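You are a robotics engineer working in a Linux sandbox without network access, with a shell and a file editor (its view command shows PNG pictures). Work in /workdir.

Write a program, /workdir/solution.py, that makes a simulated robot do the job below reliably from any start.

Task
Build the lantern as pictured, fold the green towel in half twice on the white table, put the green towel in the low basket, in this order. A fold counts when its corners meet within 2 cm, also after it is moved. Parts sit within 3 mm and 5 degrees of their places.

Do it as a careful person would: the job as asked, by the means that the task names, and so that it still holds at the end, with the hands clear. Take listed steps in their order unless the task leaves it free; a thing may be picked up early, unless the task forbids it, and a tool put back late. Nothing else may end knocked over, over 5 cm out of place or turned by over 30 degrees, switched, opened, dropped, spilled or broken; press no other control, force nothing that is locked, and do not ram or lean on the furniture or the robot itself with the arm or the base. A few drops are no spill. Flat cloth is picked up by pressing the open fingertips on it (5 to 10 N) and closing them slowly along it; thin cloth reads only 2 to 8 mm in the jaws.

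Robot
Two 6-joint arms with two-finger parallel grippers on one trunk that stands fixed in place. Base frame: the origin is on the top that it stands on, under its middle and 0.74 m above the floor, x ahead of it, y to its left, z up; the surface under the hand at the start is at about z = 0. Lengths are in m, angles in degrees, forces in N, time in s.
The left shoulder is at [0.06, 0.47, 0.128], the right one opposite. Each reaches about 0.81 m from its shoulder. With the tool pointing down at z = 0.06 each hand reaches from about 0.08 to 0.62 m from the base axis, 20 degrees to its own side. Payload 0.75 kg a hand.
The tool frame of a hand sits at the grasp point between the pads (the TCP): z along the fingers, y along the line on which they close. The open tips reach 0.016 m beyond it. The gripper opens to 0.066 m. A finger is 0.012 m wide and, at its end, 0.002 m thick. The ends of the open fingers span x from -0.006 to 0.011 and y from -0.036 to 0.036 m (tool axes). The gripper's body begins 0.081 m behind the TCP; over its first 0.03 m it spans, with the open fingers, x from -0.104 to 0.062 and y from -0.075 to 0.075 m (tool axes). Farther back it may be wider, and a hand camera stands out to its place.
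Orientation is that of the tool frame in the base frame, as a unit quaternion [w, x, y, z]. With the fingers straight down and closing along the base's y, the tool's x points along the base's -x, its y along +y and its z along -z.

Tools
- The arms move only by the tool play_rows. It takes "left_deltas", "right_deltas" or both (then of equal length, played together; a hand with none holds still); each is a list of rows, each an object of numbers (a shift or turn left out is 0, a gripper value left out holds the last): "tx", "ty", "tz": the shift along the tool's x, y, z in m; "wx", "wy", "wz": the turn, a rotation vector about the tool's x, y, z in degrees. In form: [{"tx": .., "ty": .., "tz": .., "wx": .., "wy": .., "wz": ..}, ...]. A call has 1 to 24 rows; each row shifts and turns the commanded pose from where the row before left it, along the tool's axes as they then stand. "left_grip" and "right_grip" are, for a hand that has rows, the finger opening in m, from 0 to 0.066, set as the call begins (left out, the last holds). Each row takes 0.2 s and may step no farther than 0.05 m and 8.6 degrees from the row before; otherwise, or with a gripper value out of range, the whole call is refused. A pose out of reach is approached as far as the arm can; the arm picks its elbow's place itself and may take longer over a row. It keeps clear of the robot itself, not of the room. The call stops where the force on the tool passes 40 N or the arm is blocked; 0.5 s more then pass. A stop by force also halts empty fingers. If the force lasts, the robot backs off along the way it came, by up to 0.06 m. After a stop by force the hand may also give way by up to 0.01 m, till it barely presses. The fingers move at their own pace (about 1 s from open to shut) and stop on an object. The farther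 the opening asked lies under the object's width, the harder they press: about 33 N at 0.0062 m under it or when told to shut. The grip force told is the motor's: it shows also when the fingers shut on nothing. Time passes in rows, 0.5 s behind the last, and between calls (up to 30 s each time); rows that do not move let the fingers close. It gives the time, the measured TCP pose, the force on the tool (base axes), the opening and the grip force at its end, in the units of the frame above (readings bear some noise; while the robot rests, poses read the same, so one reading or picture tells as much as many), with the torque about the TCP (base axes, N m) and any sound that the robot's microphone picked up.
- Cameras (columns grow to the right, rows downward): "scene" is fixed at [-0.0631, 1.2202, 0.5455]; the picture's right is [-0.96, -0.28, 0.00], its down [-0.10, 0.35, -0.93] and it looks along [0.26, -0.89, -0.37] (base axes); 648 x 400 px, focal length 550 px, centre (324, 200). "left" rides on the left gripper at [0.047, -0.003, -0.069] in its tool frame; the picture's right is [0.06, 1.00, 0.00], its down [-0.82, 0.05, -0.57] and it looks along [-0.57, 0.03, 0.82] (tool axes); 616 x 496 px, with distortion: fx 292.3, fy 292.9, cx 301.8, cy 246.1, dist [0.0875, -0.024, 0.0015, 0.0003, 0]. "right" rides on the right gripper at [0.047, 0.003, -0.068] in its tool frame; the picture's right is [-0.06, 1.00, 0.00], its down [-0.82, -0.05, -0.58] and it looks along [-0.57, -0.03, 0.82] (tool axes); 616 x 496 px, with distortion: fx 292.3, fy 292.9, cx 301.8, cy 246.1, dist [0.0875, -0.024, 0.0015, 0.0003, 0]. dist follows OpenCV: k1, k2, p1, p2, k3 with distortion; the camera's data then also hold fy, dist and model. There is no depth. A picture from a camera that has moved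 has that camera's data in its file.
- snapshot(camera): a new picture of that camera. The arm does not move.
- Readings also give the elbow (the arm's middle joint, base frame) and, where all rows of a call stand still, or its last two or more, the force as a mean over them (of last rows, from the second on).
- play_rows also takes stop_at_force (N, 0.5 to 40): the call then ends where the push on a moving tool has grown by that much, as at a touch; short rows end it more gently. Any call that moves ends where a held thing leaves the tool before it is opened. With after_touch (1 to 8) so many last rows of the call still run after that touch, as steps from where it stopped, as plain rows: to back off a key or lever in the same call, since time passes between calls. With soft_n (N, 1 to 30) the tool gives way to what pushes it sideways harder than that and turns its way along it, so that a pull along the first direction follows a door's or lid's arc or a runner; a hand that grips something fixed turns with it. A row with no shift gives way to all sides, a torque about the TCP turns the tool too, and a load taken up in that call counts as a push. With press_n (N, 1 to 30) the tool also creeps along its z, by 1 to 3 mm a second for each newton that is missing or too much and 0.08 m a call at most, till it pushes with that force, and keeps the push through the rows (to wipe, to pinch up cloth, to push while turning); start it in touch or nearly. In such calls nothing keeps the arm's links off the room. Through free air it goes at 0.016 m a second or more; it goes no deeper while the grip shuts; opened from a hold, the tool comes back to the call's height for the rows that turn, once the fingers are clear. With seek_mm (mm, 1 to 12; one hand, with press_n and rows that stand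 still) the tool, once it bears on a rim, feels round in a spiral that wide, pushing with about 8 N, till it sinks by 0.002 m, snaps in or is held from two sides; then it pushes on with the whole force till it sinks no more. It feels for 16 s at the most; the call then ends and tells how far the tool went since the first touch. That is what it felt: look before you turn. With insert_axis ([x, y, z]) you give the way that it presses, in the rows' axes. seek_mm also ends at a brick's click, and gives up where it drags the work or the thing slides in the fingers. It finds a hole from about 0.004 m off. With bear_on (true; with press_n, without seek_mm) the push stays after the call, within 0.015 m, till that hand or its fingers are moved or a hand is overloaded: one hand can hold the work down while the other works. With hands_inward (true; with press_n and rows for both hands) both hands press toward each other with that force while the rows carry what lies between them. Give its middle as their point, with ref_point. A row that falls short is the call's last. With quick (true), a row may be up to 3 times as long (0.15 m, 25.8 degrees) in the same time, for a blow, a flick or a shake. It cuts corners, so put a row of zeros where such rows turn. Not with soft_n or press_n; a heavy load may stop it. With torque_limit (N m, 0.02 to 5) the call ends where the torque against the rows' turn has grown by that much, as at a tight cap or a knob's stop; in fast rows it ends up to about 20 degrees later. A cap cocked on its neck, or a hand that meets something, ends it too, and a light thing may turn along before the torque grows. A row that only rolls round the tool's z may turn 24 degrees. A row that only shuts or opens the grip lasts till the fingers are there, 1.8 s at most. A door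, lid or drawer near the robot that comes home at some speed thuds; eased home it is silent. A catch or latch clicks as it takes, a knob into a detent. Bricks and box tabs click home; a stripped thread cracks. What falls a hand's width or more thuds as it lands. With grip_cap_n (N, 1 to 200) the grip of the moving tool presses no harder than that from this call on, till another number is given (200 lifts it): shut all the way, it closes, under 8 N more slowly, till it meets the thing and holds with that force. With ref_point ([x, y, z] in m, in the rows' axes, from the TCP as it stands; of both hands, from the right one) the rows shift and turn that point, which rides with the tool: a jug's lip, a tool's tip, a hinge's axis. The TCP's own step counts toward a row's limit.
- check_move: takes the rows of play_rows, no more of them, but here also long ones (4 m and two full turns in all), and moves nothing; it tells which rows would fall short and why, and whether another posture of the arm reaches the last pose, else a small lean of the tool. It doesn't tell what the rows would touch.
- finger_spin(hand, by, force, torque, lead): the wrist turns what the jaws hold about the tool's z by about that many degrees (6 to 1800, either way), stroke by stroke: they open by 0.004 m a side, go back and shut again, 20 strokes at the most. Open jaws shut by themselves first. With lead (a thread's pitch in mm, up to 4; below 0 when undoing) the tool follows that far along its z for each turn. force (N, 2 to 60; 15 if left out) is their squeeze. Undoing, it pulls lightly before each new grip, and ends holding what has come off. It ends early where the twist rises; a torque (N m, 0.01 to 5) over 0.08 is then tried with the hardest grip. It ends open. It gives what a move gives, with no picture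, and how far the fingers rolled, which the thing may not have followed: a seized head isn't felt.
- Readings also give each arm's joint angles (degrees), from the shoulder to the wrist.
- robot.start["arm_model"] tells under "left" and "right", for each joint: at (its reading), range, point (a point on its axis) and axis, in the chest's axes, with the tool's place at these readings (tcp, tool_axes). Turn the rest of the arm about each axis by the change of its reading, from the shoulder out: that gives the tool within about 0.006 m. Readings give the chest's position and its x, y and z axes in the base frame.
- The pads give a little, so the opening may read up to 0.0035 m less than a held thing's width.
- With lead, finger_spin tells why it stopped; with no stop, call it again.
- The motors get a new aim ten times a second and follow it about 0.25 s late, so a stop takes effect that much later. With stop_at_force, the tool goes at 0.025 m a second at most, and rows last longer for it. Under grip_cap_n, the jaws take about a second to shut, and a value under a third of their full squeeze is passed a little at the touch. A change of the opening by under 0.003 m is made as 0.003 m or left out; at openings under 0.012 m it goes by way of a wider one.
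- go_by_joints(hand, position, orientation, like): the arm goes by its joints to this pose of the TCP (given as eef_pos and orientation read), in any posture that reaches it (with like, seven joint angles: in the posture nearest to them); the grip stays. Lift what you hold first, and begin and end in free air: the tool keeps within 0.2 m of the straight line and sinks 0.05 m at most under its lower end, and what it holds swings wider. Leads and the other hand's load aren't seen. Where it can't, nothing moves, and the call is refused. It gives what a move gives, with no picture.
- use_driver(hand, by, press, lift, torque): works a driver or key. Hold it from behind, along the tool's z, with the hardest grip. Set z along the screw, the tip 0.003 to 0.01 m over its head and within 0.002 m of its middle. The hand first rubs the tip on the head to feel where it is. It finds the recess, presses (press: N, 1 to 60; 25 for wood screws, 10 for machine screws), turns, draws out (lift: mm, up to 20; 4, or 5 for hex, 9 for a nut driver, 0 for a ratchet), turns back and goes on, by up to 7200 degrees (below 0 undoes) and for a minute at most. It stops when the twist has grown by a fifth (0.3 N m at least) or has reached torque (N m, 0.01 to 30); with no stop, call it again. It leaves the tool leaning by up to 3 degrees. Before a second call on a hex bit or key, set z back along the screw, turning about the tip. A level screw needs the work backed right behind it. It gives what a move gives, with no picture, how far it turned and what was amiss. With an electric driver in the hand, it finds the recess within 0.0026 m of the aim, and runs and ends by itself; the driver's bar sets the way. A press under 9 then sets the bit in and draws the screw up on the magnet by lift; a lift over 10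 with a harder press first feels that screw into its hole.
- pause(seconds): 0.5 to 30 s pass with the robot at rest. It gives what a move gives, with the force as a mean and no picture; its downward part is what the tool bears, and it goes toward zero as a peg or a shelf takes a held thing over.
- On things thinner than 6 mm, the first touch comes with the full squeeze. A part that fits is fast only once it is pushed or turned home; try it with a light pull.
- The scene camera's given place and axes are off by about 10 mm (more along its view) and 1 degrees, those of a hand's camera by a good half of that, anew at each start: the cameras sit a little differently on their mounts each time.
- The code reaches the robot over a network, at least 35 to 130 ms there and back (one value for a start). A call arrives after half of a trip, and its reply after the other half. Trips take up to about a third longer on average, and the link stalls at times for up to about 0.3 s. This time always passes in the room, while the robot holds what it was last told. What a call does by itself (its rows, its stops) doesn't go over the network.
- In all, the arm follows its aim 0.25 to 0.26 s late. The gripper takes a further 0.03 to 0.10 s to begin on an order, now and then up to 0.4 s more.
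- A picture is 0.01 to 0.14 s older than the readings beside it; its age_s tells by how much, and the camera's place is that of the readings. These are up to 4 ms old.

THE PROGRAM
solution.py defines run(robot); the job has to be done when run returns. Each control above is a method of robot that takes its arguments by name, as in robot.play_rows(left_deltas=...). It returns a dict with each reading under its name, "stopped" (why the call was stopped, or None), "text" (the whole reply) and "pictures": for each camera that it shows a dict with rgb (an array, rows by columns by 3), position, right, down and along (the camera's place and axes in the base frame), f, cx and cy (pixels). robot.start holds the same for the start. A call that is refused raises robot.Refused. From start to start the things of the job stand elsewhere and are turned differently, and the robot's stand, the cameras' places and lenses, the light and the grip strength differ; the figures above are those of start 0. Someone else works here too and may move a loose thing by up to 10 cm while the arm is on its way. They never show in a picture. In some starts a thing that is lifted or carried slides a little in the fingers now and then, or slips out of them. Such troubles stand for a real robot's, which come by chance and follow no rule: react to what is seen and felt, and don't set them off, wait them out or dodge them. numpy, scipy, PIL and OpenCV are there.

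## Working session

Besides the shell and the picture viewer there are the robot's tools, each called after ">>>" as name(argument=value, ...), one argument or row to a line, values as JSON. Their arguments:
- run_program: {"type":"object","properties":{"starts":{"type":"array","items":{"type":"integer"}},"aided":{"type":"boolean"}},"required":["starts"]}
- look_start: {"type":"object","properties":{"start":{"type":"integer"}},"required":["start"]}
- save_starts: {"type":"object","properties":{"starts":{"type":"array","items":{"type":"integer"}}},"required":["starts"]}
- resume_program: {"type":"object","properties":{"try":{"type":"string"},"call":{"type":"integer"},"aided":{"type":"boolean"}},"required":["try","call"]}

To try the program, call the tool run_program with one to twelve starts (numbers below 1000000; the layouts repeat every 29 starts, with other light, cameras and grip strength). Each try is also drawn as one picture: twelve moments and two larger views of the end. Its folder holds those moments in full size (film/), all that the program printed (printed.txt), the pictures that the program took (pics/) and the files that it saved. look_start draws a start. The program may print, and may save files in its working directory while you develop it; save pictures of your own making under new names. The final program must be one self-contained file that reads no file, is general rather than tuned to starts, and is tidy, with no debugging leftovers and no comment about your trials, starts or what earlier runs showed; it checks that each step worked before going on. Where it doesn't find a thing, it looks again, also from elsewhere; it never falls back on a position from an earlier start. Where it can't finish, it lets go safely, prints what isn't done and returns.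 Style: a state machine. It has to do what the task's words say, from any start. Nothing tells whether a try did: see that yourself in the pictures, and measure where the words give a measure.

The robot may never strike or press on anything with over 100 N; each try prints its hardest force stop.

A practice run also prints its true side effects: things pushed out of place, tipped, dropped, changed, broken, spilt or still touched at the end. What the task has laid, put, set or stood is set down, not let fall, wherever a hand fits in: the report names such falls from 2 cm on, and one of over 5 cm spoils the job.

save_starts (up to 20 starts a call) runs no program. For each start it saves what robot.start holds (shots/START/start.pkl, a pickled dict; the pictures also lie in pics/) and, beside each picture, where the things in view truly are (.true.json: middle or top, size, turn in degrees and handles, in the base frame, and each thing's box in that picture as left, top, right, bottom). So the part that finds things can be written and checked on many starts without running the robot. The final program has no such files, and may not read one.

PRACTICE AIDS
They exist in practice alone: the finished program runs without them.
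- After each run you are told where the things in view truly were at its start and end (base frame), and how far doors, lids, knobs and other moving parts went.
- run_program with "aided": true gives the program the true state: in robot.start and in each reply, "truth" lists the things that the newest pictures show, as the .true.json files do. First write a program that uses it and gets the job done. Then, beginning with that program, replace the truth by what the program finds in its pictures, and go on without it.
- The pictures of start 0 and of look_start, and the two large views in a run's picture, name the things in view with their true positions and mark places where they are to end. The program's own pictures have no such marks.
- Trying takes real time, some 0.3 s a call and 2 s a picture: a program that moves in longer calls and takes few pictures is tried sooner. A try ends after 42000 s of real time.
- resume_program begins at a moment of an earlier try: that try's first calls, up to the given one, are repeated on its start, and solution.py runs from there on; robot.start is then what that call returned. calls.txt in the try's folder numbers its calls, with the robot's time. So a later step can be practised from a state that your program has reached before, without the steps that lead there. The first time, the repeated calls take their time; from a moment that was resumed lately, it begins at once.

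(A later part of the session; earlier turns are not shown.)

```bash
cd /workdir; sed -n 205,230p src/70_towel.py; cat dev/hooks.py dev/note.py; cat dev/cy.py; cat dev/f2.py
```

```text
    def straddle(self, pinch, corner, layers):
        """Sets the open fingers astride the edge beside a corner and presses them down."""
        arm, height = pinch.arm, level((layers + 1) // 2)
        leans = [rise_angle(layers, opening) for opening in (pinch.opening, 0.006 + 0.004 * layers)]
        for attempt in range(2):
            lookout = at_height(corner.tip, 0.08) + pinch.across * np.clip(pinch.aside, -0.02, 0.02) + pinch.along * 0.01
            place = at_height(corner.tip, 0) + pinch.across * pinch.aside
            nods = [nod for nod in range(-30, 31, 3) if at_ease(arm, tips_at(lookout, pinch.axes(leans[0], nod)), *(
                tips_at(place + pinch.along * inward, pinch.axes(lean, nod)) for inward, lean in zip((0.01, pinch.depth), leans)))]
            if not nods:
                raise Trouble("an edge of the towel is out of reach")
            pinch.nod = min(nods, key=abs)
            R = pinch.axes(leans[0], pinch.nod)
            self.reach(arm, tips_at(lookout, R))
            view = arm.look()
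            guess, corner = corner, find_corner(view, Corner(at_height(corner.tip, height), corner.inward), 0.035, uppermost=False)
            if corner is None:
                raise Trouble("a corner of the towel is not where it was")
            if length((corner.tip - guess.tip)[:2]) < 0.025:
                break
        edge = at_height(corner.tip, 0) + pinch.across * pinch.aside
        rim = Pose(edge, about_z(pinch.inward)).inward(np.pad(Spread([view], height).rim, ((0, 0), (0, 1))))
        rim = rim[(np.abs(rim[:, 1]) < 0.008) & (np.abs(rim[:, 0]) < 0.02), 0]
        edge += pinch.along * (rim.mean() - 0.001 if len(rim) else 0.0)
        middle = edge + pinch.along * (pinch.depth - pinch.opening / 2)
        touch = self.touch(arm, middle + UP * layers * 0.002, R, pinch.opening)

import io
class Counted:
    def __init__(s,r,n): s.r=r; s.n=n; s.start=r.start; s.Refused=r.Refused
    def __getattr__(s,k):
        f=getattr(s.r,k)
        def g(**kw):
            s.n+=1; out=f(**kw)
            if out.get('stopped'): note('STOPPED',s.n,out['stopped'])
            return out
        return g
class Pick(pickle.Pickler):
    def persistent_id(s,o):
        if isinstance(o,Counted): return ('robot',)
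        if isinstance(o,Shape): return ('shape',o.name)
        if isinstance(o,View): return ('none',)
        if isinstance(o,type) and globals().get(o.__name__) is o: return ('class',o.__name__)
class Unpick(pickle.Unpickler):
    def persistent_load(s,p):
        return {'robot':lambda:s.robot,'shape':lambda:globals()[p[1].upper()],'none':lambda:None,'class':lambda:globals()[p[1]]}[p[0]]()
LAST=[]; BAIL=2; MEND=False; RESUME=None; UNTIL=None; PATCH=lambda job:None
def tr(job,tag):
    if not job.rig.robot.start.get('truth'): return
    r=job.rig.robot.r.snapshot(camera='scene'); job.rig.robot.n+=1
    t=[x for x in r.get('truth') or [] if x['name']=='green towel']
    if not t: return
    t=t[0]; c=np.array(t['own_corners']); LAST[:]=[c]; f=lambda c:' '.join('%d,%d,%d'%tuple(np.round(p*1e3)) for p in c)
    note('TRUTH',f(c),'| rel',' '.join('%d,%d'%tuple(np.round((p-c[2])[:2]*1e3)) for p in c[[0,1,3]]),'| out',f(np.array(t['corners'])),'top %d open %.2f'%(t['top_z']*1e3,t['lies_open']))
def tints(job,run):
    import glob
    fs=sorted(glob.glob('/workdir/runs/%s*/v0*.pkl'%run))[:30]; ds=[pickle.load(open(f,'rb')) for f in fs]
    for a in (job.rig.left,job.rig.right):
        vs=[View(d['pic'],a) for d in [d for d in ds if d['side']==a.side][:10]]; a.tint=np.median([v.white/v.white[1] for v in vs],axis=0)
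def run(robot):
    if RESUME:
        import glob
        u=Unpick(open(glob.glob('/workdir/runs/%s*/ck%03d.pkl'%RESUME)[0],'rb')); u.robot=robot=Counted(robot,RESUME[1]); job=u.load()
    else:
        robot=Counted(robot,0); job=Job(robot)
    job.attempts=getattr(job,'attempts',0); job.good_folds=getattr(job,'good_folds',job.towel.folds if job.towel else 0); job.in_basket=False; PATCH(job); t0=time.time()
    while job.state and job.state!=UNTIL:
        Pick(open('ck%03d.pkl'%robot.n,'wb')).dump(job); note('==',job.state,'call',robot.n,'real',int(time.time()-t0))
        st=job.state; job.step()
        if job.towel and (job.setbacks>=BAIL or job.state=='open_fold' and not MEND) or job.setbacks>=BAIL+3: break
        if st in ('open_flap','slide_towel','fold_once','fold_twice','pick_up_towel','lay_in_basket','let_go','open_fold') : tr(job,st)
    Pick(open('ck%03d.pkl'%robot.n,'wb')).dump(job); note('== end',job.state,'call',robot.n,'real',int(time.time()-t0))
def resume_from(table):
    global RESUME
    RESUME=table[START]
R76={130:('076_start130',351),131:('076_start131',298),132:('076_start132',313),133:('076_start133',326),134:('076_start134',380),136:('076_start136',431),137:('076_start137',323)}

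import time, pickle, os
np.set_printoptions(precision=1,suppress=True,linewidth=200)
START=int(os.getcwd().split('start')[-1]) if 'start' in os.getcwd() else -1
LOG=[]
def note(*a):
    print(*['[%.2f %.2f]'%(x.match,x.extent) if isinstance(x,Sighting) else '%.1f'%x if isinstance(x,float) else x for x in a],file=open('notes.txt','a'))
_look=Arm.look
def look(self):
    r=self.rig.robot.snapshot(camera=self.side); p=r['pictures'][self.side]
    LOG.append(dict(side=self.side,pic=p,joints=self.joints,opening=self.opening,errors=self.errors.copy(),mount=(self.mount.p,self.mount.R),truth=r.get('truth')))
    pickle.dump(LOG[-1],open('v%03d.pkl'%(len(LOG)-1),'wb')); note('#',len(LOG)-1)
    return View(p,self)
Arm.look=look
import sys,glob,numpy as np
# per carry: offsets of the layers against the lowest at pick-up (toward the crease, longer), their change, the grip and the corners' heights in it
def rel(t,order,basket=False):
    c,m=t; c=c[order]; d=(c[1:]-c[0])[:,:2]; s=np.sign(m-c[:,:2].mean(0))
    return np.c_[d[:,1]*s[1],-d[:,0]] if basket else d*[s[0],-1]
def load(runs):
    for d in sorted(sum([glob.glob('/workdir/runs/%s*'%a) for a in runs],[])):
        T=[]; on=False; v=None; order=[0,1,2,3]
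        for l in open(d+'/notes.txt'):
            w=l.split()
            if l.startswith('== pick_up_towel'): on=True
            if not on: continue
            if l.startswith('== cyc'): v=eval(w[2])
            if l.startswith('shut'): sh=float(w[1])
            if l.startswith('TROUBLE'): print('  ',d[-3:],l.strip()[:80])
            if l.startswith('== finish'): break
            if l.startswith('TRUTH'):
                P=lambda w:np.array([list(map(int,p.split(','))) for p in w]); k=w.index('out')
                T.append((P(w[1:5]),P(w[k+1:w.index('top')])[:,:2].mean(0)))
                if len(T)%3==1 and len(T)>1:
                    yield dict(run=d[-3:],n=len(T)//3,v=v,before=rel(T[-4],order),after=rel(T[-1],order,v.get('basket')),w=sh,z=T[-3][0][order,2],z1=T[-1][0][order,2],mid=rel(T[-3],order))
                    if v.get('flip',0) and not v.get('push'): order=order[::-1]
if __name__=='__main__':
    f=lambda c:' '.join('%d,%d'%tuple(x) for x in c)
    for r in load(sys.argv[1:]): print(r['run'],f(r['before']),'D',f(r['after']-r['before']),'w%.0f z'%r['w'],*r['z'],'|',*r['z1'],'|',*[k[0]+str(x).replace(' ','') for k,x in r['v'].items() if k not in ('path','eye')],'mid '+f(r['mid']) if r['v'].get('push') else '')

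_i=START-185; _r=np.random.RandomState(START)
_all=[dict(o=o,r=r,sh=sh) for o in (54,66) for r in (0,1,2) for sh in (0,1)]
VARIANTS=[dict(_all[k],a=(22,32,45,68)[_i%4]) for k in _r.permutation(12)[:9]]; VARIANTS[0]['o']=66; VARIANTS[-1]['basket']=1
BAIL=4; MEND=True
```

```bash
cd /workdir; cat src/50_lantern.py
```

```text
# ---------------------------------------------------------------- building the lantern

SEAT = {FOOT: 0.0, CUP: 0.024, TEALIGHT: 0.0287, GLASS: 0.024, BAND: 0.024, CROWN: 0.088}    # above the table
MOUTH = {FOOT: 0.0, CUP: 0.030, TEALIGHT: 0.038, GLASS: 0.030, BAND: 0.094, CROWN: 0.094}   # where it enters
# Where the fingertips take each part: how far ahead of them its axis is, their height on it and its width there.
# The band is wider than the jaws open, so it is taken by a chord.
GRIP = {FOOT: (0.0, 0.025, 0.055), CUP: (0.0, 0.008, 0.045), TEALIGHT: (0.0, 0.010, 0.038),
        GLASS: (0.0, 0.050, 0.062), BAND: (0.019, 0.003, 0.065), CROWN: (0.0, 0.008, 0.064)}
BAND_SQUEEZE = 0.0626                                      # a harder grip would shoot it out of the jaws
CLEAR_HEIGHT = 0.135

# Looks over the left arm's side of the table: bearing, reach, height, yaw from the bearing, lean.
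SURVEY = [(-35, 0.33, 0.23, 0, 15), (-65, 0.33, 0.23, 0, 10), (-75, 0.17, 0.22, -15, -3), (-35, 0.16, 0.22, 0, -3),
          (5, 0.17, 0.22, 10, -3), (0, 0.33, 0.23, 0, 15), (-5, 0.36, 0.21, -75, 10), (-25, 0.44, 0.20, -110, 5),
          (-55, 0.42, 0.20, 80, 10), (-65, 0.30, 0.19, 60, 20)]
SURVEY_AGAIN = [(-45, 0.42, 0.2, 20, 10), (-20, 0.42, 0.2, 0, 10), (5, 0.42, 0.2, 10, 10), (25, 0.28, 0.22, 0, 5),
                (-15, 0.25, 0.2, 30, 0), (-55, 0.24, 0.2, -30, 0), (-70, 0.38, 0.2, -50, 5), (-80, 0.26, 0.2, -45, 5),
                (-40, 0.30, 0.2, 150, 0), (-60, 0.44, 0.2, 0, 5)]


def hand_hull(opening):
    """Points on the outside of the hand, tool frame."""
    half = opening / 2 / MM
    fingers = [(x + (x - 2.5) * share * 1.3, side * (half + 3 + 19 * share), 16 - 44 * share)
               for x in (-6, 2.5, 11) for side in (1, -1) for share in (0, 0.25, 0.5, 1, 1.5)]
    body = [(x, y, -81) for x in (-35, 0, 35) for y in (-75, -40, 0, 40, 75)]
    ends = [(x, y, z) for x, z in ((-104, -81), (-70, -81), (45, -52), (66, -62)) for y in (-25, 0, 25)]
    return np.array(fingers + body + ends) * MM


def clearance(points, posts):
    """Least distance of points from upright posts (x, y, radius, height)."""
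    aside = np.linalg.norm(points[:, None, :2] - posts[:, :2], axis=2) - posts[:, 2]
    above = points[:, 2:] - posts[:, 3]
    return np.where((aside > 0) & (above > 0), np.hypot(aside, above), np.maximum(aside, above)).min()


class Lantern:
    """The left arm's work: it finds the parts and fits them together one by one."""

    def __init__(self, rig):
        self.rig, self.arm = rig, rig.left
        self.places = {}                   # where each loose part, and the foot, stands
        self.fitted = []                   # parts that sit on the foot
        self.views, self.ground = [], None
        self.held = None                   # pose of the part in the hand, tool frame
        self.taken_at = None               # the hand's pose when it took that part
        self.width, self.lean, self.tries = 0.0, 0.0, 0
        self.foot_lost = False

    def stack(self, foot=None):
        foot = self.places[FOOT] if foot is None else foot
        return {shape: Pose(foot + UP * SEAT[shape]) for shape in [FOOT] + self.fitted}

    def standing(self, but=None):
        things = {**{shape: Pose(place) for shape, place in self.places.items()}, **self.stack()}
        return {shape: pose for shape, pose in things.items() if shape is not but}

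    def look_around(self, stations):
        views = []
        for bearing, reach, height, yaw, lean in stations:
            place = at_height(self.arm.shoulder + direction(bearing) * reach, height)
            self.arm.travel(Pose(place, hand_axes(bearing + yaw, lean)), CLEAR_HEIGHT, OPEN)
            views.append(self.arm.look())
        return views

    def sightings_in(self, views, slack):
        for view in views:
            view.place()
        found = [sight(view, shape, Pose(place), self.standing(but=shape), slack, least=0.72)
                 for view in views for shape, place in self.places.items()]
        return [s for s in found if s and s.extent > 0.4 and colour_fits(s)]

    def survey(self):
        """Finds all parts and calibrates the left arm on them."""
        views = self.look_around(SURVEY)
        self.arm.get_to_know_camera(views)
        for slack, stations in ((0.06, []), (0.015, []), (0.015, SURVEY_AGAIN)):
            views += self.look_around(stations)
            for view in views:
                view.place()
            sightings = agreed([s for view in views for s in spot_parts(view, PARTS, slack)], 1.2 * slack)
            if len(sightings) < 6:
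                raise Trouble("hardly any of the lantern's parts are in sight")
            self.places = calibrate([self.arm], sightings, {})
            if slack < 0.05 and len(self.places) == len(PARTS):
                self.views = views
                return
        raise Trouble("some of the lantern's parts are not in sight")

    def calibrate_other_arm(self, arm):
        """The right arm looks at the same parts, so that both arms agree on where things are."""
        nearest = sorted(self.places.values(), key=lambda place: place[1])
        views = []
        for i, (bearing, reach, height, twist) in enumerate([(55, 0.33, 0.25, 0), (70, 0.45, 0.17, -35), (62, 0.56, 0.24, 35),
                                                             (50, 0.52, 0.27, -30), (72, 0.55, 0.16, 30), (65, 0.42, 0.30, 0),
                                                             (72, 0.37, 0.17, 30)]):
            place = at_height(arm.shoulder + direction(bearing) * reach, height)
            pose = arm.viewpoint(place, nearest[i % 3], twist)
            if arm.reaches(pose):
                arm.go(pose, OPEN)
                views.append(arm.look())
        arm.get_to_know_camera(views)
        for view in views:
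            view.place()
        sightings = [s for view in views for s in spot_parts(view, PARTS, 0.08)]
        sightings = [s for s in sightings if length(s.pose.p - self.places[s.shape]) < 0.11]
        if len(sightings) < 3:
            raise Trouble("the right hand does not see the lantern's parts")
        calibrate([arm], sightings, self.places)
        sightings = self.sightings_in(self.views + views, 0.01)
        self.places.update(calibrate([self.arm, arm], sightings, {}))
        for view in self.views:
            view.place()
        self.ground = Ground(self.views, self.places, self.arm.shoulder)

    def gripping(self, shape, place, yaw, lean):
        """The hand's pose when it holds the part that stands at `place`."""
        ahead, height, _ = GRIP[shape]
        height += 0.004 * np.sin(np.radians(abs(lean)))
        return tips_at(place - direction(yaw) * ahead + UP * height, hand_axes(yaw, lean))

    def opening_for(self, shape):
        return min(OPEN, GRIP[shape][2] + 0.012)

    def best_way(self, shape, place, leans, headroom=0.06):
        """The yaw and lean at which the hand takes a part at `place` with the most room around it."""
        posts = [(*pose.p[:2], other.radius, pose.p[2] + other.height) for other, pose in self.standing(but=shape).items()
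                 if length((pose.p - place)[:2]) > 0.01]
        base = self.arm.shoulder[:2]
        posts = np.array(posts + [(*base, 0.11, 0.012), (*base, 0.06, 0.2), (0, 0, 0.05, 0.5)])
        hull, bearing = hand_hull(self.opening_for(shape)), self.arm.bearing(place)
        best_lean, widest = (-10, 160) if shape is BAND else (0, 130)
        ways = []
        for lean in leans:
            for turn in np.arange(-widest, widest, 10) + 3.7 * self.tries % 10:
                pose = self.gripping(shape, place, bearing + turn, lean)
                joints = [self.arm.joints_for(p, margin=5) for p in (pose, pose.shifted(UP * headroom))]
                if all(q is not None and q[2] > 36 for q in joints):
                    points = pose.outward(hull)
                    room = min(clearance(points, posts), 0.02) + min(self.ground.chart.lookup(self.ground.room, points).min(), 0.01)
                    awkward = 0.04 * abs(turn) + (0.7 if shape is BAND else 0.5 if lean < 0 else 0.2) * abs(lean - best_lean)
                    ways.append((room / MM - awkward, bearing + turn, lean))
        if not ways:
            raise Trouble(f"the {shape.name} is out of reach")
        return max(ways)[1:]

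    def find_foot(self, view, slack, in_hand=None):
        """Sights the foot under the parts that sit on it; a large slack searches the table round about."""
        def others(foot):
            things = {**self.standing(), **self.stack(foot), **(in_hand or {})}
            return {shape: pose for shape, pose in things.items() if shape is not FOOT}

        place = self.places[FOOT]
        if slack > 0.02:
            place = search_table(view, FOOT, Pose(place), others(place), slack).p
        found = sight(view, FOOT, Pose(place), others(place), min(slack, 0.012), least=0.75)
        if found and found.extent > 0.2 and abs(found.pose.p[2]) < 0.006:
            self.places[FOOT], self.foot_lost = found.pose.p, False
            note("foot", found.pose.p / MM, found)
            return True
        return False

    def find_loose(self, view, shape):
        """Searches the table round the part's last place, away from the other parts."""
        others = self.standing(but=shape)
        found = sight(view, shape, search_table(view, shape, Pose(self.places[shape]), {}, 0.12), others, 0.006, least=0.55)
        if not found or found.extent < 0.5 or abs(found.pose.p[2]) > 0.006 or not colour_fits(found):
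            return False
        if any(length((found.pose.p - pose.p)[:2]) < 0.8 * (shape.radius + other.radius) for other, pose in others.items()):
            return False
        self.places[shape] = at_height(found.pose.p, 0)
        return True

    def look_for(self, shape):
        """Looks for a part that is not where it was: from near by, then from all over."""
        arm, was = self.arm, self.places[shape]
        stations = sorted(SURVEY + SURVEY_AGAIN, key=lambda s: length(
            (arm.shoulder + direction(s[0]) * s[1] + direction(s[0] + s[3]) * 0.08 - was)[:2]))
        for station in stations:
            view, = self.look_around([station])
            found = [s for s in spot_parts(view, PARTS, 0.012) if s.shape is shape]
            if found:
                self.places[shape] = at_height(found[0].pose.p, 0)
            if self.find_foot(view, 0.12) if shape is FOOT else found or self.find_loose(view, shape):
                return
        raise Trouble(f"the {shape.name} is not in sight")

    def carry(self, shape, goal):
        """Takes the held part to a pose: round the other things rather than over them, and no higher than it takes."""
        arm, things, hull = self.arm, self.standing(but=shape), hand_hull(self.arm.opening)
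        start, end = (at_height((pose * self.held).p, 0) for pose in (arm.target, goal))
        ways = []
        for aside in (0.0, 0.04, -0.04, 0.08, -0.08, 0.12, -0.12):
            bend = np.cross(UP, unit(end - start)) * aside
            way = np.vstack([np.linspace(start, (start + end) / 2 + bend, 10), np.linspace((start + end) / 2 + bend, end, 10)])
            gaps = {other: np.linalg.norm(way[:, :2] - pose.p[:2], axis=1).min() for other, pose in things.items()}
            height = max([0.02] + [things[other].p[2] + other.height for other in things if gaps[other] < 0.17]) + 0.022 + GRIP[shape][1]
            free = min([0.01] + [gaps[other] - other.radius - shape.radius for other in self.places if other not in (shape, FOOT)])
            poses = [arm.target.toward(goal, share).shifted(bend * (1 - abs(2 * share - 1))) for share in (0.25, 0.5, 0.75)]
            room = min(0.025, *(self.ground.chart.lookup(self.ground.room, pose.outward(hull)).min() for pose in poses))
            middle = arm.above(poses[1], height)
            if not aside or arm.reaches(middle):
                ways.append((free + room - 0.15 * abs(aside), height, [middle] if aside else []))
        _, height, stops = max(ways, key=lambda way: way[0])
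        for pose in stops + [goal]:
            arm.travel(pose, height)

    def site(self):
        """Where to build: a spot with room round it, in easy reach and well away from the towel."""
        spots = self.ground.chart.points().reshape(-1, 3)
        reach = np.linalg.norm(spots[:, :2] - self.arm.shoulder[:2], axis=1)
        gaps = np.min([np.linalg.norm(spots - place, axis=1) - shape.radius
                       for shape, place in self.places.items() if shape is not FOOT], axis=0) - FOOT.radius
        room = self.ground.room.ravel()
        merit = (2 * np.minimum(gaps, 0.045) + np.minimum(spots[:, 1] - self.ground.towel_side, 0.29) + np.minimum(room, 0.12)
                 - 0.3 * np.maximum(np.abs(reach - 0.32) - 0.05, 0))
        staying = np.linalg.norm(spots - self.places[FOOT], axis=1) < 0.005
        usable = (gaps > 0.015) & (room > 0.07) & (self.ground.bare_room.ravel() > 0.03) & (0.2 < reach) & (reach < 0.45)
        return spots[np.where(staying, merit + 0.015, np.where(usable, merit, -1)).argmax()]

    def pick(self, shape):
        arm, place = self.arm, self.places[shape]
        level = place[2] if place[2] > 0.01 else 0.0
        self.tries += 1
        yaw, self.lean = self.best_way(shape, place, range(-20, 36, 5))
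        back = -direction(yaw) * (0.005 if shape is BAND else 0.0)       # the band is nudged into the jaws
        over = UP * (shape.height - GRIP[shape][1] + 0.004)
        lookout = self.gripping(shape, place + over, yaw, self.lean) * Pose([0.012, 0, -0.045])
        arm.travel(lookout, CLEAR_HEIGHT, self.opening_for(shape))
        for slack in (0.012, 0.003):
            found = sight(arm.look(), shape, Pose(place), self.standing(but=shape), slack, least=0.55)
            if not found:
                self.look_for(shape)
                raise Trouble(f"the {shape.name} has been moved")
            ray = found.pose.p - found.view.camera.p
            place = found.pose.p + ray * (np.clip(found.pose.p[2], level - 0.002, level + 0.004) - found.pose.p[2]) / ray[2]
            hover = self.gripping(shape, place + over + back, yaw, self.lean)
            note("pick", shape.name, yaw, self.lean, place / MM, found)
            for attempt in range(6):
                miss = (hover.outward(TIPS) - arm.tips) @ about_z(yaw)
                if length(miss) < 0.002 and abs(miss[1]) < max(0.0005, (self.opening_for(shape) - GRIP[shape][2]) / 5):
                    break
                arm.play(arm.ease_down(hover, 0.005))
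                if slack > 0.01:
                    break
        self.places[shape] = place
        grip = self.gripping(shape, place, yaw, self.lean)
        arm.move(grip.shifted(back), grip.shifted(-1.4 * back), step=0.003, free=False)
        for attempt in range(3):
            high = arm.tips[2] - grip.outward(TIPS)[2]
            if abs(high) < 0.001:
                break
            if high > 0.005:
                raise Trouble(f"a finger has come down on the {shape.name}")
            arm.move(arm.target.shifted(-UP * high), step=0.001, free=False)
        if shape is BAND:
            place = self.places[BAND] = at_height(arm.tips + direction(yaw) * GRIP[BAND][0], place[2])
        arm.hold_still(5, grip=BAND_SQUEEZE if shape is BAND else 0)
        self.held, self.taken_at, self.width = arm.pose.inverse() * Pose(place), arm.target, arm.opening
        note("gripped", arm.opening / MM, (arm.pose.p - arm.target.p) / MM, arm.force)
        if abs(arm.opening - GRIP[shape][2]) > (0.0008 if shape is BAND else 0.005):
            raise Trouble(f"the fingers have missed the {shape.name}")
        arm.move(arm.target.shifted(UP * 0.04), step=0.01)
        self.measure_held(shape, arm.look(), 0.005)

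    def is_holding(self):
        least = BAND_SQUEEZE + 0.0006 if self.width > BAND_SQUEEZE + 0.0015 else max(0.03, self.width - 0.003)
        return self.held is not None and least < self.arm.opening < self.width + 0.002

    def measure_held(self, shape, view, slack=0.004):
        found = sight(view, shape, view.tool * self.held, self.standing(but=shape), slack, lean=1.5, least=0.5)
        if not found or not self.is_holding():
            raise Trouble(f"the {shape.name} is not held as it should be")
        self.held = view.tool.inverse() * found.pose
        note("held", self.held.p / MM, found.pose.R[:2, 2] * 57.3, found, self.arm.opening / MM)

    def measure_seat(self, shape, view, slack):
        """The lantern's axis at table level, from the outlines of the foot and the glass; None if neither shows."""
        in_hand = {shape: view.tool * self.held}
        seen = self.find_foot(view, slack, in_hand)
        found = [self.places[FOOT]] if seen else []
        foot, things = self.places[FOOT], {**self.standing(), **in_hand}
        glass = GLASS in self.fitted and sight(view, GLASS, things.pop(GLASS), things, least=0.6)
        if glass and glass.extent > 0.2:
            ray = glass.pose.outward(UP * GLASS.height) - view.camera.p
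            rim = view.camera.p + ray * (foot[2] + SEAT[GLASS] + GLASS.height - view.camera.p[2]) / ray[2]
            note("glass", rim / MM, glass)
            if length((rim - foot)[:2]) < 0.004:
                found.append(at_height(rim, foot[2]))
        return np.mean(found, axis=0) if found else None

    def upright(self, yaw):
        """The hand's axes that have the held part upright."""
        R = hand_axes(yaw, self.lean)
        return turned(np.degrees(np.cross(R @ self.held.R[:, 2], UP))) @ R

    def holding_at(self, place, R):
        return Pose(place - R @ self.held.p, R)

    def let_go(self, shape):
        arm = self.arm
        start = arm.target.shifted(UP * np.clip(arm.pose.p[2] - arm.target.p[2], 0.0, 0.01))
        if length(start.p - arm.target.p) > 0.001:
            arm.move(start.shifted(-UP * 0.0005), free=False)
        for attempt in range(3):
            arm.hold_still(3, grip=self.opening_for(shape))
            if arm.opening > self.opening_for(shape) - (0.0005 if shape is BAND else 0.003):
                break
            arm.hold_still(2, grip=arm.opening - 0.005)        # the gripper ignores an order that changes too little
        self.held = None
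        away = -unit(at_height(start.R[:, 2] - start.R[:, 0], 0))
        if shape is BAND:
            start = start.shifted(away * 0.025 + UP * 0.002)
        arm.move(start, start.shifted(UP * 0.02), start.shifted(UP * 0.05 + away * 0.001 * max(self.lean, 0)), step=0.006)

    def put_back(self, shape):
        """Frees the hand; a part that it still holds goes back where it was taken."""
        arm = self.arm
        arm.hold_still(1)
        if self.is_holding() and length(arm.target.p - self.taken_at.p) > 0.003:
            self.carry(shape, self.taken_at.shifted(UP * 0.02))
            arm.move(self.taken_at, step=0.004, free=False)
        self.let_go(shape)

    def set_down(self, shape, place):
        arm = self.arm
        R = self.upright(self.best_way(shape, place, [self.lean])[0])
        self.carry(shape, self.holding_at(place + UP * 0.02, R))
        self.measure_held(shape, arm.look())
        arm.move(self.holding_at(place - UP * 0.003, R), step=0.003, free=False)
        self.places[shape] = at_height((arm.pose * self.held).p, 0)
        self.let_go(shape)

    def lookouts(self, shape, view):
        """Poses near that of the view from which the foot should show beside the held part, the best first."""
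        rated = []
        for shift in Chart((-0.12, -0.12), (0.13, 0.13), 0.06).points(0.05).reshape(-1, 3):
            pose = view.tool.shifted(shift)
            if self.arm.reaches(pose) and self.ground.chart.lookup(self.ground.room, pose.p[None]) > 0.08:
                things = {**self.stack(self.places[FOOT] - shift), shape: view.tool * self.held}
                outline = Outline(view, FOOT, things.pop(FOOT), things)
                shown = view.shows(outline.pixels).sum() if len(outline.pixels) else 0
                rated.append((shown / outline.whole - 1.5 * length(shift), pose))
        return [pose for _, pose in sorted(rated, key=lambda entry: -entry[0])[:4]]

    def carry_to_lantern(self, shape):
        """Brings the held part over the lantern, also if that has been moved; gives the hand's yaw and the axis."""
        arm = self.arm
        top = max(SEAT[other] + other.height for other in self.stack())
        for attempt in range(3):
            foot = self.places[FOOT]
            yaw, _ = self.best_way(shape, foot + UP * SEAT[shape], [self.lean], top + 0.03 - SEAT[shape])
            self.carry(shape, self.holding_at(foot + UP * (top + 0.02), self.upright(yaw)))
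            view = arm.look()
            self.measure_held(shape, view)
            if self.find_foot(view, 0.012, {shape: view.tool * self.held}):
                return yaw, self.places[FOOT]
            for lookout in self.lookouts(shape, view):
                arm.go(lookout)
                view = arm.look()
                if self.find_foot(view, 0.12, {shape: view.tool * self.held}):
                    break
            else:
                break
            if length(self.places[FOOT] - foot) < 0.01:
                return yaw, self.places[FOOT]
        self.foot_lost = True
        raise Trouble("the foot is not where it was")

    def fit(self, shape):
        """Pecks at the seat, in a widening search, till the part goes in; then lowers it home."""
        arm = self.arm
        yaw, axis = self.carry_to_lantern(shape)
        hover = max(MOUTH[shape] + 0.004, *(SEAT[other] + other.height for other in self.stack()))
        hover += 0.016 if shape is TEALIGHT else 0.0           # any lower, its outline mingles with the cup's
        nudge = np.zeros(3)

        def height():
            return (arm.pose * self.held).p[2] - axis[2]

        for attempt in range(12):
            R = self.upright(yaw)
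            arm.play(arm.ease_down(self.holding_at(axis + nudge + UP * hover, R), 0.005))
            view = arm.look()
            self.measure_held(shape, view)
            nudge = 0.5 * nudge - 0.6 * at_height((arm.pose * self.held).p - axis, 0)
            measured = self.measure_seat(shape, view, 0.003)
            axis = axis if measured is None else measured
            aim = axis + nudge + direction(137.5 * attempt) * 0.0008 * np.sqrt(max(0, attempt - 1))
            arm.play(arm.ease_down(self.holding_at(aim + UP * (MOUTH[shape] - 0.005), R), 0.010), free=False)
            note("peck", ((arm.pose * self.held).p - axis - UP * MOUTH[shape]) / MM, arm.force)
            if height() > MOUTH[shape] - 0.002:
                continue
            for depth in (0.004, 0.007):
                arm.move(self.holding_at(aim + UP * (SEAT[shape] - depth), R), step=0.003, free=False)
                note("down", ((arm.pose * self.held).p - axis - UP * SEAT[shape]) / MM, arm.force, arm.opening / MM)
                if height() > SEAT[shape] - depth + 0.0015:
                    break
            else:
                self.foot_lost = True
                raise Trouble(f"the {shape.name} meets no seat")
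            if not self.is_holding():
                raise Trouble(f"the {shape.name} has slipped")
            if height() < SEAT[shape] + 0.0015:
                self.let_go(shape)
                return
        raise Trouble(f"the {shape.name} does not go in")

    def band_shows(self, view):
        """Whether the lower end of the glass, seen from the side, is covered by something dark."""
        foot = self.places[FOOT]
        spokes = np.array([direction(heading(view.camera.p - foot) + angle) for angle in range(-50, 51, 5)])
        band, glass = (np.median([sample(view.light, view.project(foot + spokes * radius + UP * (SEAT[BAND] + z)))[:, 0] for z in heights])
                       for radius, heights in ((BAND.radius, (0.012, 0.014)), (GLASS.radius, (0.024, 0.03))))
        note("band", band * 100, glass * 100)
        return band < 0.5 * glass

    def is_seated(self, shape):
        """Looks whether the part sits in its place; one that lies askew on the lantern is noted as loose there."""
        arm = self.arm
        for turn in (None, 0, 50, -50):
            if turn is not None:
                yaw = arm.bearing(self.places[FOOT]) + turn
                back, height = (0.11, 0.09) if shape is BAND else (0.05, 0.15)
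                pose = arm.viewpoint(self.places[FOOT] - direction(yaw) * back + UP * height, self.places[FOOT] + UP * SEAT[shape])
                if not arm.reaches(pose, pose.shifted(UP * 0.06)):
                    continue
                arm.travel(pose, CLEAR_HEIGHT)
            elif shape is BAND:
                continue
            view = arm.look()
            if not self.find_foot(view, 0.006, {shape: Pose(self.places[FOOT] + UP * SEAT[shape])}):
                continue
            if shape is BAND:
                return self.band_shows(view)
            seat = self.places[FOOT] + UP * SEAT[shape]
            found = sight(view, shape, Pose(seat), self.standing(but=shape), 0.004, lean=3, least=0.65)
            note("after", found and (found.pose.p - seat) / MM, found and found.pose.tilt(), found)
            if found and found.extent > 0.3 and found.pose.p[2] > seat[2] - 0.003 and (shape is GLASS or colour_fits(found)):
                if length((found.pose.p - seat)[:2]) < 0.004 and found.pose.p[2] < seat[2] + 0.0025 and found.pose.tilt() < 4:
                    return True
                if turn is not None:
                    self.places[shape] = found.pose.p
                    return False
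        return False

    def accept(self, shape):
        self.fitted.append(shape)
        del self.places[shape]
```

```bash
cd /workdir; cat src/60_cloth.py; cat dev/st.py dev/pp.sh dev/lt.py dev/v.py dev/vz.py
```

```text
# ---------------------------------------------------------------- finding the towel and the basket

LAYER = 0.005                              # what each layer of the towel adds to its height


def level(layers):
    """Height of the uppermost of so many layers."""
    return layers * LAYER - 0.002


def cloth_from_above(view, chart, z):
    """On a chart: how much each place looks like the towel, its brightness, and where the view shows it."""
    light, valid = view.from_above(chart, z)
    light = light * view.white / view.white[1] / view.arm.tint + 0.002
    green = np.log(light[..., 1] / light[..., 0]) + 0.5 * np.log(light[..., 1] / light[..., 2])
    return np.float32(np.clip((green - 0.15) / 0.25, 0, 1)), np.float32(np.log(light[..., 1] + 0.01)), np.float32(valid)


def slid(image, cells):
    """The image as it is so many cells farther on."""
    return cv2.warpAffine(image, np.float32([[1, 0, -cells[1]], [0, 1, -cells[0]]]), image.shape[::-1])


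def line_mean(image, along, start, end):
    """The mean of an image along a line from each of its cells."""
    half = int(max(abs(start), abs(end))) + 1
    kernel = np.zeros((2 * half + 1, 2 * half + 1), np.float32)
    np.add.at(kernel, tuple(np.int32(np.round(half + np.outer(along[:2], np.linspace(start, end, 200))))), 1 / 200)
    return cv2.filter2D(image, -1, kernel, borderType=cv2.BORDER_CONSTANT)


class Corner:
    """A corner of the cloth, with the heading from its tip into the cloth."""

    def __init__(self, tip, inward, score=0.0):
        self.tip, self.inward, self.score = np.array(tip, float), inward, score

    def inset(self, depth):
        return self.tip + direction(self.inward) * depth


def find_corner(view, guess, slack, uppermost=True, side_length=0.06):
    """The corner near a guess: that of the uppermost layer, whose edges cast thin shadows, or that of the outline."""
    step = MM if slack < 0.05 else 2 * MM
    chart = Chart(guess.tip - slack - side_length - 0.02, guess.tip + slack + side_length + 0.02, step)
    green, bright, valid = cloth_from_above(view, chart, guess.tip[2])
    scores, headings = [], []
    for side in (1, -1):
        angles, rays = guess.inward + side * 45 + np.arange(-24, 25, 3), []
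        for angle in angles:
            along, out = direction(angle), direction(angle + side * 90) * MM / step
            greens, brights = (line_mean(image, along, -0.004 / step, 0.004 / step) for image in (green, bright))
            inside, outside = slid(greens, -2.5 * out), slid(greens, 2.5 * out)
            edge = inside - outside
            if uppermost:
                shadow = slid(brights, 2 * out)
                depth = np.minimum(slid(brights, -2 * out), slid(brights, 11 * out) + 0.02) - shadow
                edge = 0.6 * edge + inside * outside * depth / (np.abs(depth) + 0.08)
            shown = np.float32(slid(valid, -6 * out) + slid(valid, 11 * out) > 1.99)
            total, count = (line_mean(np.float32(image), along, 0.003 / step, side_length / step) for image in (edge * shown, shown))
            rays.append(total / (count + 0.15) * 1.15 - 0.003 * abs(angle - angles.mean()))
        scores.append(np.max(rays, axis=0))
        headings.append(angles[np.argmax(rays, axis=0)])
    away = np.linalg.norm(chart.points(guess.tip[2]) - guess.tip, axis=2) / slack
    merit = np.where((away < 1) & (valid > 0), scores[0] + scores[1] + 0.5 * np.minimum(*scores) - 0.15 * away, -1)
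    cell = np.unravel_index(merit.argmax(), merit.shape)
    score = min(scores[0][cell], scores[1][cell])
    note("corner", chart.place(cell) / MM, headings[0][cell], headings[1][cell], "%.2f %.2f" % (scores[0][cell], scores[1][cell]))
    if merit[cell] < 0 or score < 0.38:
        return None
    return Corner(at_height(chart.place(cell), guess.tip[2]), (headings[0][cell] + headings[1][cell]) / 2, score)


class Spread:
    """The towel's outline in some views, and the four-sided figure that it fills or would fill if it lay open."""

    def __init__(self, views, z):
        self.chart = chart = Chart((0.0, -0.62), (0.72, 0.62), 0.002)
        seen, green = np.zeros((2, *chart.shape))
        for view in views:
            cloth, _, valid = cloth_from_above(view, chart, z)
            weight = valid * (view.camera.p[2] / np.sum((chart.points() - view.camera.p) ** 2, axis=2)) ** 2
            seen, green = seen + weight, green + weight * cloth
        mask = cv2.morphologyEx(np.uint8(green > 0.5 * seen), cv2.MORPH_OPEN, disc(2))
        count, labels, stats, _ = cv2.connectedComponentsWithStats(mask)
        areas = np.r_[0, stats[1:, cv2.CC_STAT_AREA]] * chart.step ** 2
        self.mask, self.area, self.z = np.uint8(labels == areas.argmax()), areas.max(), z
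        cells = max(cv2.findContours(self.mask, cv2.RETR_EXTERNAL, cv2.CHAIN_APPROX_NONE)[0], key=len)[:, 0, ::-1]
        self.rim = chart.place(cells)
        self.unseen = self.rim[cv2.erode(np.uint8(seen > 0), disc(3))[tuple(cells.T)] == 0]

    def measure(self):
        """Finds the corners, the middle, the heading of the sides that run away from the robot, and the size."""
        self.corners = self.four_sides(self.z)
        for corner in self.corners:
            outermost = self.rim[(self.rim @ direction(corner.inward)[:2]).argmin()]
            if self.flap(corner) is None and length(outermost - corner.tip[:2]) < 0.035:
                corner.tip = at_height(outermost, self.z) - direction(corner.inward) * 0.003
        a, b, c, d = (at_height(corner.tip, 0) for corner in self.corners)
        self.middle, self.turn = (a + b + c + d) / 4, heading(b + c - a - d + np.cross(c + d - a - b, UP))
        self.depth, self.width = length(b + c - a - d) / 2, length(c + d - a - b) / 2
        return self

    def leading_spot(self, way, margin):
        """The place on the towel that lies foremost when it slides this way, a margin inside its rim."""
        inside = cv2.distanceTransform(self.mask, cv2.DIST_L2, 5) * self.chart.step
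        spots = self.middle + unit(way) * np.arange(0, 0.3, 0.005)[:, None]
        return spots[np.flatnonzero(np.r_[True, self.chart.lookup(inside, spots)[1:] >= margin]).max()]

    def four_sides(self, z):
        """The corners in turn: near right, far right, far left, near left."""
        tangents = np.roll(self.rim, -6, 0) - np.roll(self.rim, 6, 0)
        facing = np.degrees(np.arctan2(tangents[:, 1], tangents[:, 0])) - 90
        turn = max(range(-44, 46), key=lambda t: np.exp(-(((facing - t + 45) % 90 - 45) / 8) ** 2).sum() * (1 - abs(t) / 200))
        sides = []
        for nominal in turn + np.array([180, 270, 0, 90]):
            lines = []
            for angle in nominal + np.arange(-18, 19):
                normal = direction(angle)[:2]
                offsets = self.rim[np.abs(wrapped(facing - angle)) < 25] @ normal
                support = (np.abs(offsets - offsets[:, None]) < 0.003).sum(1)
                lines += [(support.max(), angle, offsets[support == support.max()].mean())] if len(offsets) else []
            if not lines:
                raise Trouble("the towel's outline has no four sides")
            sides.append(max(lines)[1:])
        return [Corner(at_height(np.linalg.solve([direction(a)[:2], direction(b)[:2]], [s, t]), z), a + wrapped(b - a) / 2 + 180)
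                for (a, s), (b, t) in zip(sides, sides[1:] + sides[:1])]

    def flap(self, corner):
        """Where a corner should lie that has been turned over onto the towel; None if it lies out flat."""
        nearest = self.rim[np.linalg.norm(self.rim - corner.tip[:2], axis=1).argmin()]
        if length(nearest - corner.tip[:2]) < 0.025:
            return None
        crease = self.rim[np.linalg.norm(self.rim - nearest, axis=1) < 0.7 * length(nearest - corner.tip[:2])]
        normal = at_height(np.linalg.svd(crease - crease.mean(0), full_matrices=False)[2][1], 0)
        depth = (at_height(crease.mean(0), 0) - corner.tip) @ normal
        tip = corner.tip + normal * 2 * depth
        return Corner(at_height(tip, level(2)), 2 * heading(normal) + 180 - corner.inward)


class Basket:
    """The low wire basket: the middle of its floor and the heading of its long sides."""

    LENGTH, WIDTH, HEIGHT = 0.368, 0.188, 0.068    # of its rim
    FLOOR = 0.005

    def __init__(self, middle, turn):
        self.frame, self.middle, self.turn = Pose(middle, about_z(turn)), middle, turn

    def clearance(self, points):
        beyond = np.abs(self.frame.inward(points)) - [self.LENGTH / 2, self.WIDTH / 2, self.HEIGHT]
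        return np.where(beyond.max(1) > 0, np.linalg.norm(np.maximum(beyond, 0), axis=1), beyond.max(1)).min()


def find_basket(views, near, sides_needed, turns=np.arange(-90, 90, 1.5)):
    """The basket near a place, by the dark wire of its rim; None unless so many of its sides show."""
    chart = Chart(near - 0.42, near + 0.42, 0.003)
    wire, seen = np.zeros((2, *chart.shape), np.float32)
    for view in views:
        light, valid = view.from_above(chart, Basket.HEIGHT)
        bright = np.log(light[..., 1] + 0.02)
        valid = cv2.erode(np.uint8(valid & ~(cv2.morphologyEx(np.uint8(is_green(light)), cv2.MORPH_OPEN, disc(3)) > 0)), disc(2))
        wire += valid * np.clip(cv2.morphologyEx(bright, cv2.MORPH_BLACKHAT, disc(3)), 0, 1.2) * np.clip(1.5 - 5 * light[..., 1], 0, 1)
        seen += valid
    shown = np.float32(seen > 0)
    wire = blurred(wire / np.maximum(seen, 1), 0.6)
    best = (0.0, None, None)
    for turn in turns:
        sides = []
        for angle, long, apart in ((turn, Basket.LENGTH, Basket.WIDTH), (turn + 90, Basket.WIDTH, Basket.LENGTH)):
            half, out = (long / 2 - 0.015) / chart.step, direction(angle + 90) / chart.step
            total, count = (line_mean(image, direction(angle), -half, half) for image in (wire, shown))
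            line = total / (count + 0.1)
            sides += [slid(line, out * way * apart / 2) - 0.5 * slid(line, out * way * (apart / 2 + 0.009)) for way in (1, -1)]
        merit = np.mean(sides, axis=0) + np.sort(sides, axis=0)[-sides_needed]
        if merit.max() > best[0]:
            cell = np.unravel_index(merit.argmax(), merit.shape)
            best = (merit.max(), Basket(at_height(chart.place(cell), 0), turn), sorted(side[cell] for side in sides))
    note("basket", best[1] and best[1].middle / MM, best[1] and best[1].turn, np.array(best[2] or [0]) * 100)
    return best[1] if best[1] and best[2][-sides_needed] > 0.3 else None
import sys,glob,re
import numpy as np
# one line per step: corner misfits (c1,c2,c3 against c0), and the grips
for d in sorted(glob.glob('/workdir/runs/%s*'%sys.argv[1])):
    st=''; call=''; out=[]; ws=[]; last=None
    def flush():
        global ws,last
        if last is None: return
        c,top=last; f=lambda v:'%d,%d'%tuple(v[:2])
        if st in('fold_once','mend_half'): t='1-0 %s 2-3 %s'%(f(c[1]-c[0]),f(c[2]-c[3]))
        elif st in('open_flap','slide_towel','let_go'): t=None
        else: t=' '.join(f(c[i]-c[0]) for i in (1,2,3))+' MAX %d'%max(np.linalg.norm((a-b)[:2]) for a in c for b in c)
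        out.append('\n   %s@%s %s | %s top %s'%(st,call,' '.join(ws),t,top) if t else ' %s(%s)'%(st[:4],' '.join(ws+[top]))); ws=[]; last=None
    for l in open(d+'/notes.txt'):
        l=re.sub(' +',' ',l).replace('[ ','[').replace(' ]',']'); w=l.split()
        if l.startswith('=='): flush(); st=w[1]; call=w[-3]
        elif l.startswith('VAR'): out.append(l.strip())
        elif l.startswith('take'): ws.append(w[1][0]+w[-1])
        elif l.startswith('shut'): ws.append('w'+'/'.join(w[1:]))
        elif l.startswith('pinch'): ws.append('F%.0f'%float(w[-1].strip(']')))
        elif l.startswith('goal'): ws.append('g'+','.join(w[2:]).replace('.','').strip('[]'))
        elif l.startswith('TROUBLE'):
            if any(k in st for k in ('flap','towel','fold','half','quart','basket')): ws.append('!'+l[8:40].strip()+'!')
            else: out.append('!')
        elif l.startswith('misfit'): out.append('  seen '+' '.join('%d,%d'%tuple(round(float(x)) for x in g.split()) for g in re.findall(r'\[(.*?)\]',l)))
        elif l.startswith('TRUTH'): last=np.array([list(map(int,p.split(','))) for p in w[1:5]]),l.split('top ')[1].split()[0]
    flush(); print(d.split('_')[-1],''.join(out),'END',st)
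#!/bin/bash
# pinch details of fold 2 and the carry
for d in "$@"; do for r in /workdir/runs/$d*; do echo ${r##*/}; awk '/== fold_twice/{f=1} f&&/^(pinch|shut|TRUTH|#|goal|misfit|TROUBLE)/{print} /== check_basket/{f=0}' $r/notes.txt | cut -d'|' -f1 | tr '\n' ';' | sed 's/  */ /g; s/TRUTH/\n    /g; s/pinch [a-z]*//g; s/touch [0-9.]* //g'; echo; done; done
import glob,sys,re
for r in sys.argv[1:]:
  for d in sorted(glob.glob('runs/%s_*'%r)):
    sh='';st='';out=[];n=0
    for l in open(d+'/notes.txt'):
        w=l.split()
        if l.startswith('=='): st=w[1]; call=w[-3]
        if st=='find_basket': break
        if l.startswith('pick '): sh=w[1]
        if l.startswith('peck'): n+=1
        if l.startswith('TROUBLE'):
            t=re.sub(r'stopped in row \d+ \(left hand\): ','',l[8:].strip()); t=t.replace('the ','').replace('held thing left tool','DROP')[:26]
            e='%s/%s@%s:%s'%(sh,st[:3],call,t)
            if not out or out[-1].split(':')[1]!=t: out.append(e)
    print(d[5:].replace('start',''),'pecks',n,'OK' if st=='find_basket' or r=='031' else 'FAIL',' | '.join(out))
import sys; sys.path.insert(0,'/workdir/dev')
from lib import *
def loadv(run,i,rig=None):
    run=glob.glob(f'/workdir/runs/{run}*')[0]; d=pickle.load(open(f'{run}/v{i:03d}.pkl','rb'))
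    rig=rig or Rig(FakeRobot(int(run.split('start')[1]))); a=getattr(rig,d['side'])
    a.errors=d['errors']; a.mount=Pose(*d['mount']); a.joints=d['joints']; a.opening=d['opening']
    v=View(d['pic'],a); v.truth=d.get('truth'); return v
def whole(v,label='',k=0.75):
    im=cv2.resize(cv2.rotate(rgb8(v),cv2.ROTATE_180),None,fx=k,fy=k,interpolation=cv2.INTER_AREA); cv2.putText(im,str(label),(4,16),0,0.55,(0,255,255),1); return im
if __name__=='__main__':
    tiles([whole(loadv(sys.argv[1],int(i)),i,float(sys.argv[3])) for i in sys.argv[4:]],int(sys.argv[2]))
import sys; sys.path.insert(0,'/workdir/dev')
from v import *
# close crops round the fingertips
def crop(v,l,k): 
    im=cv2.rotate(rgb8(v),cv2.ROTATE_180)[150:400,120:500]; im=cv2.resize(im,None,fx=k,fy=k,interpolation=cv2.INTER_AREA); cv2.putText(im,str(l),(4,16),0,0.55,(0,255,255),1); return im
tiles([crop(loadv(sys.argv[1],int(i)),i,float(sys.argv[3])) for i in sys.argv[4:]],int(sys.argv[2]))
```

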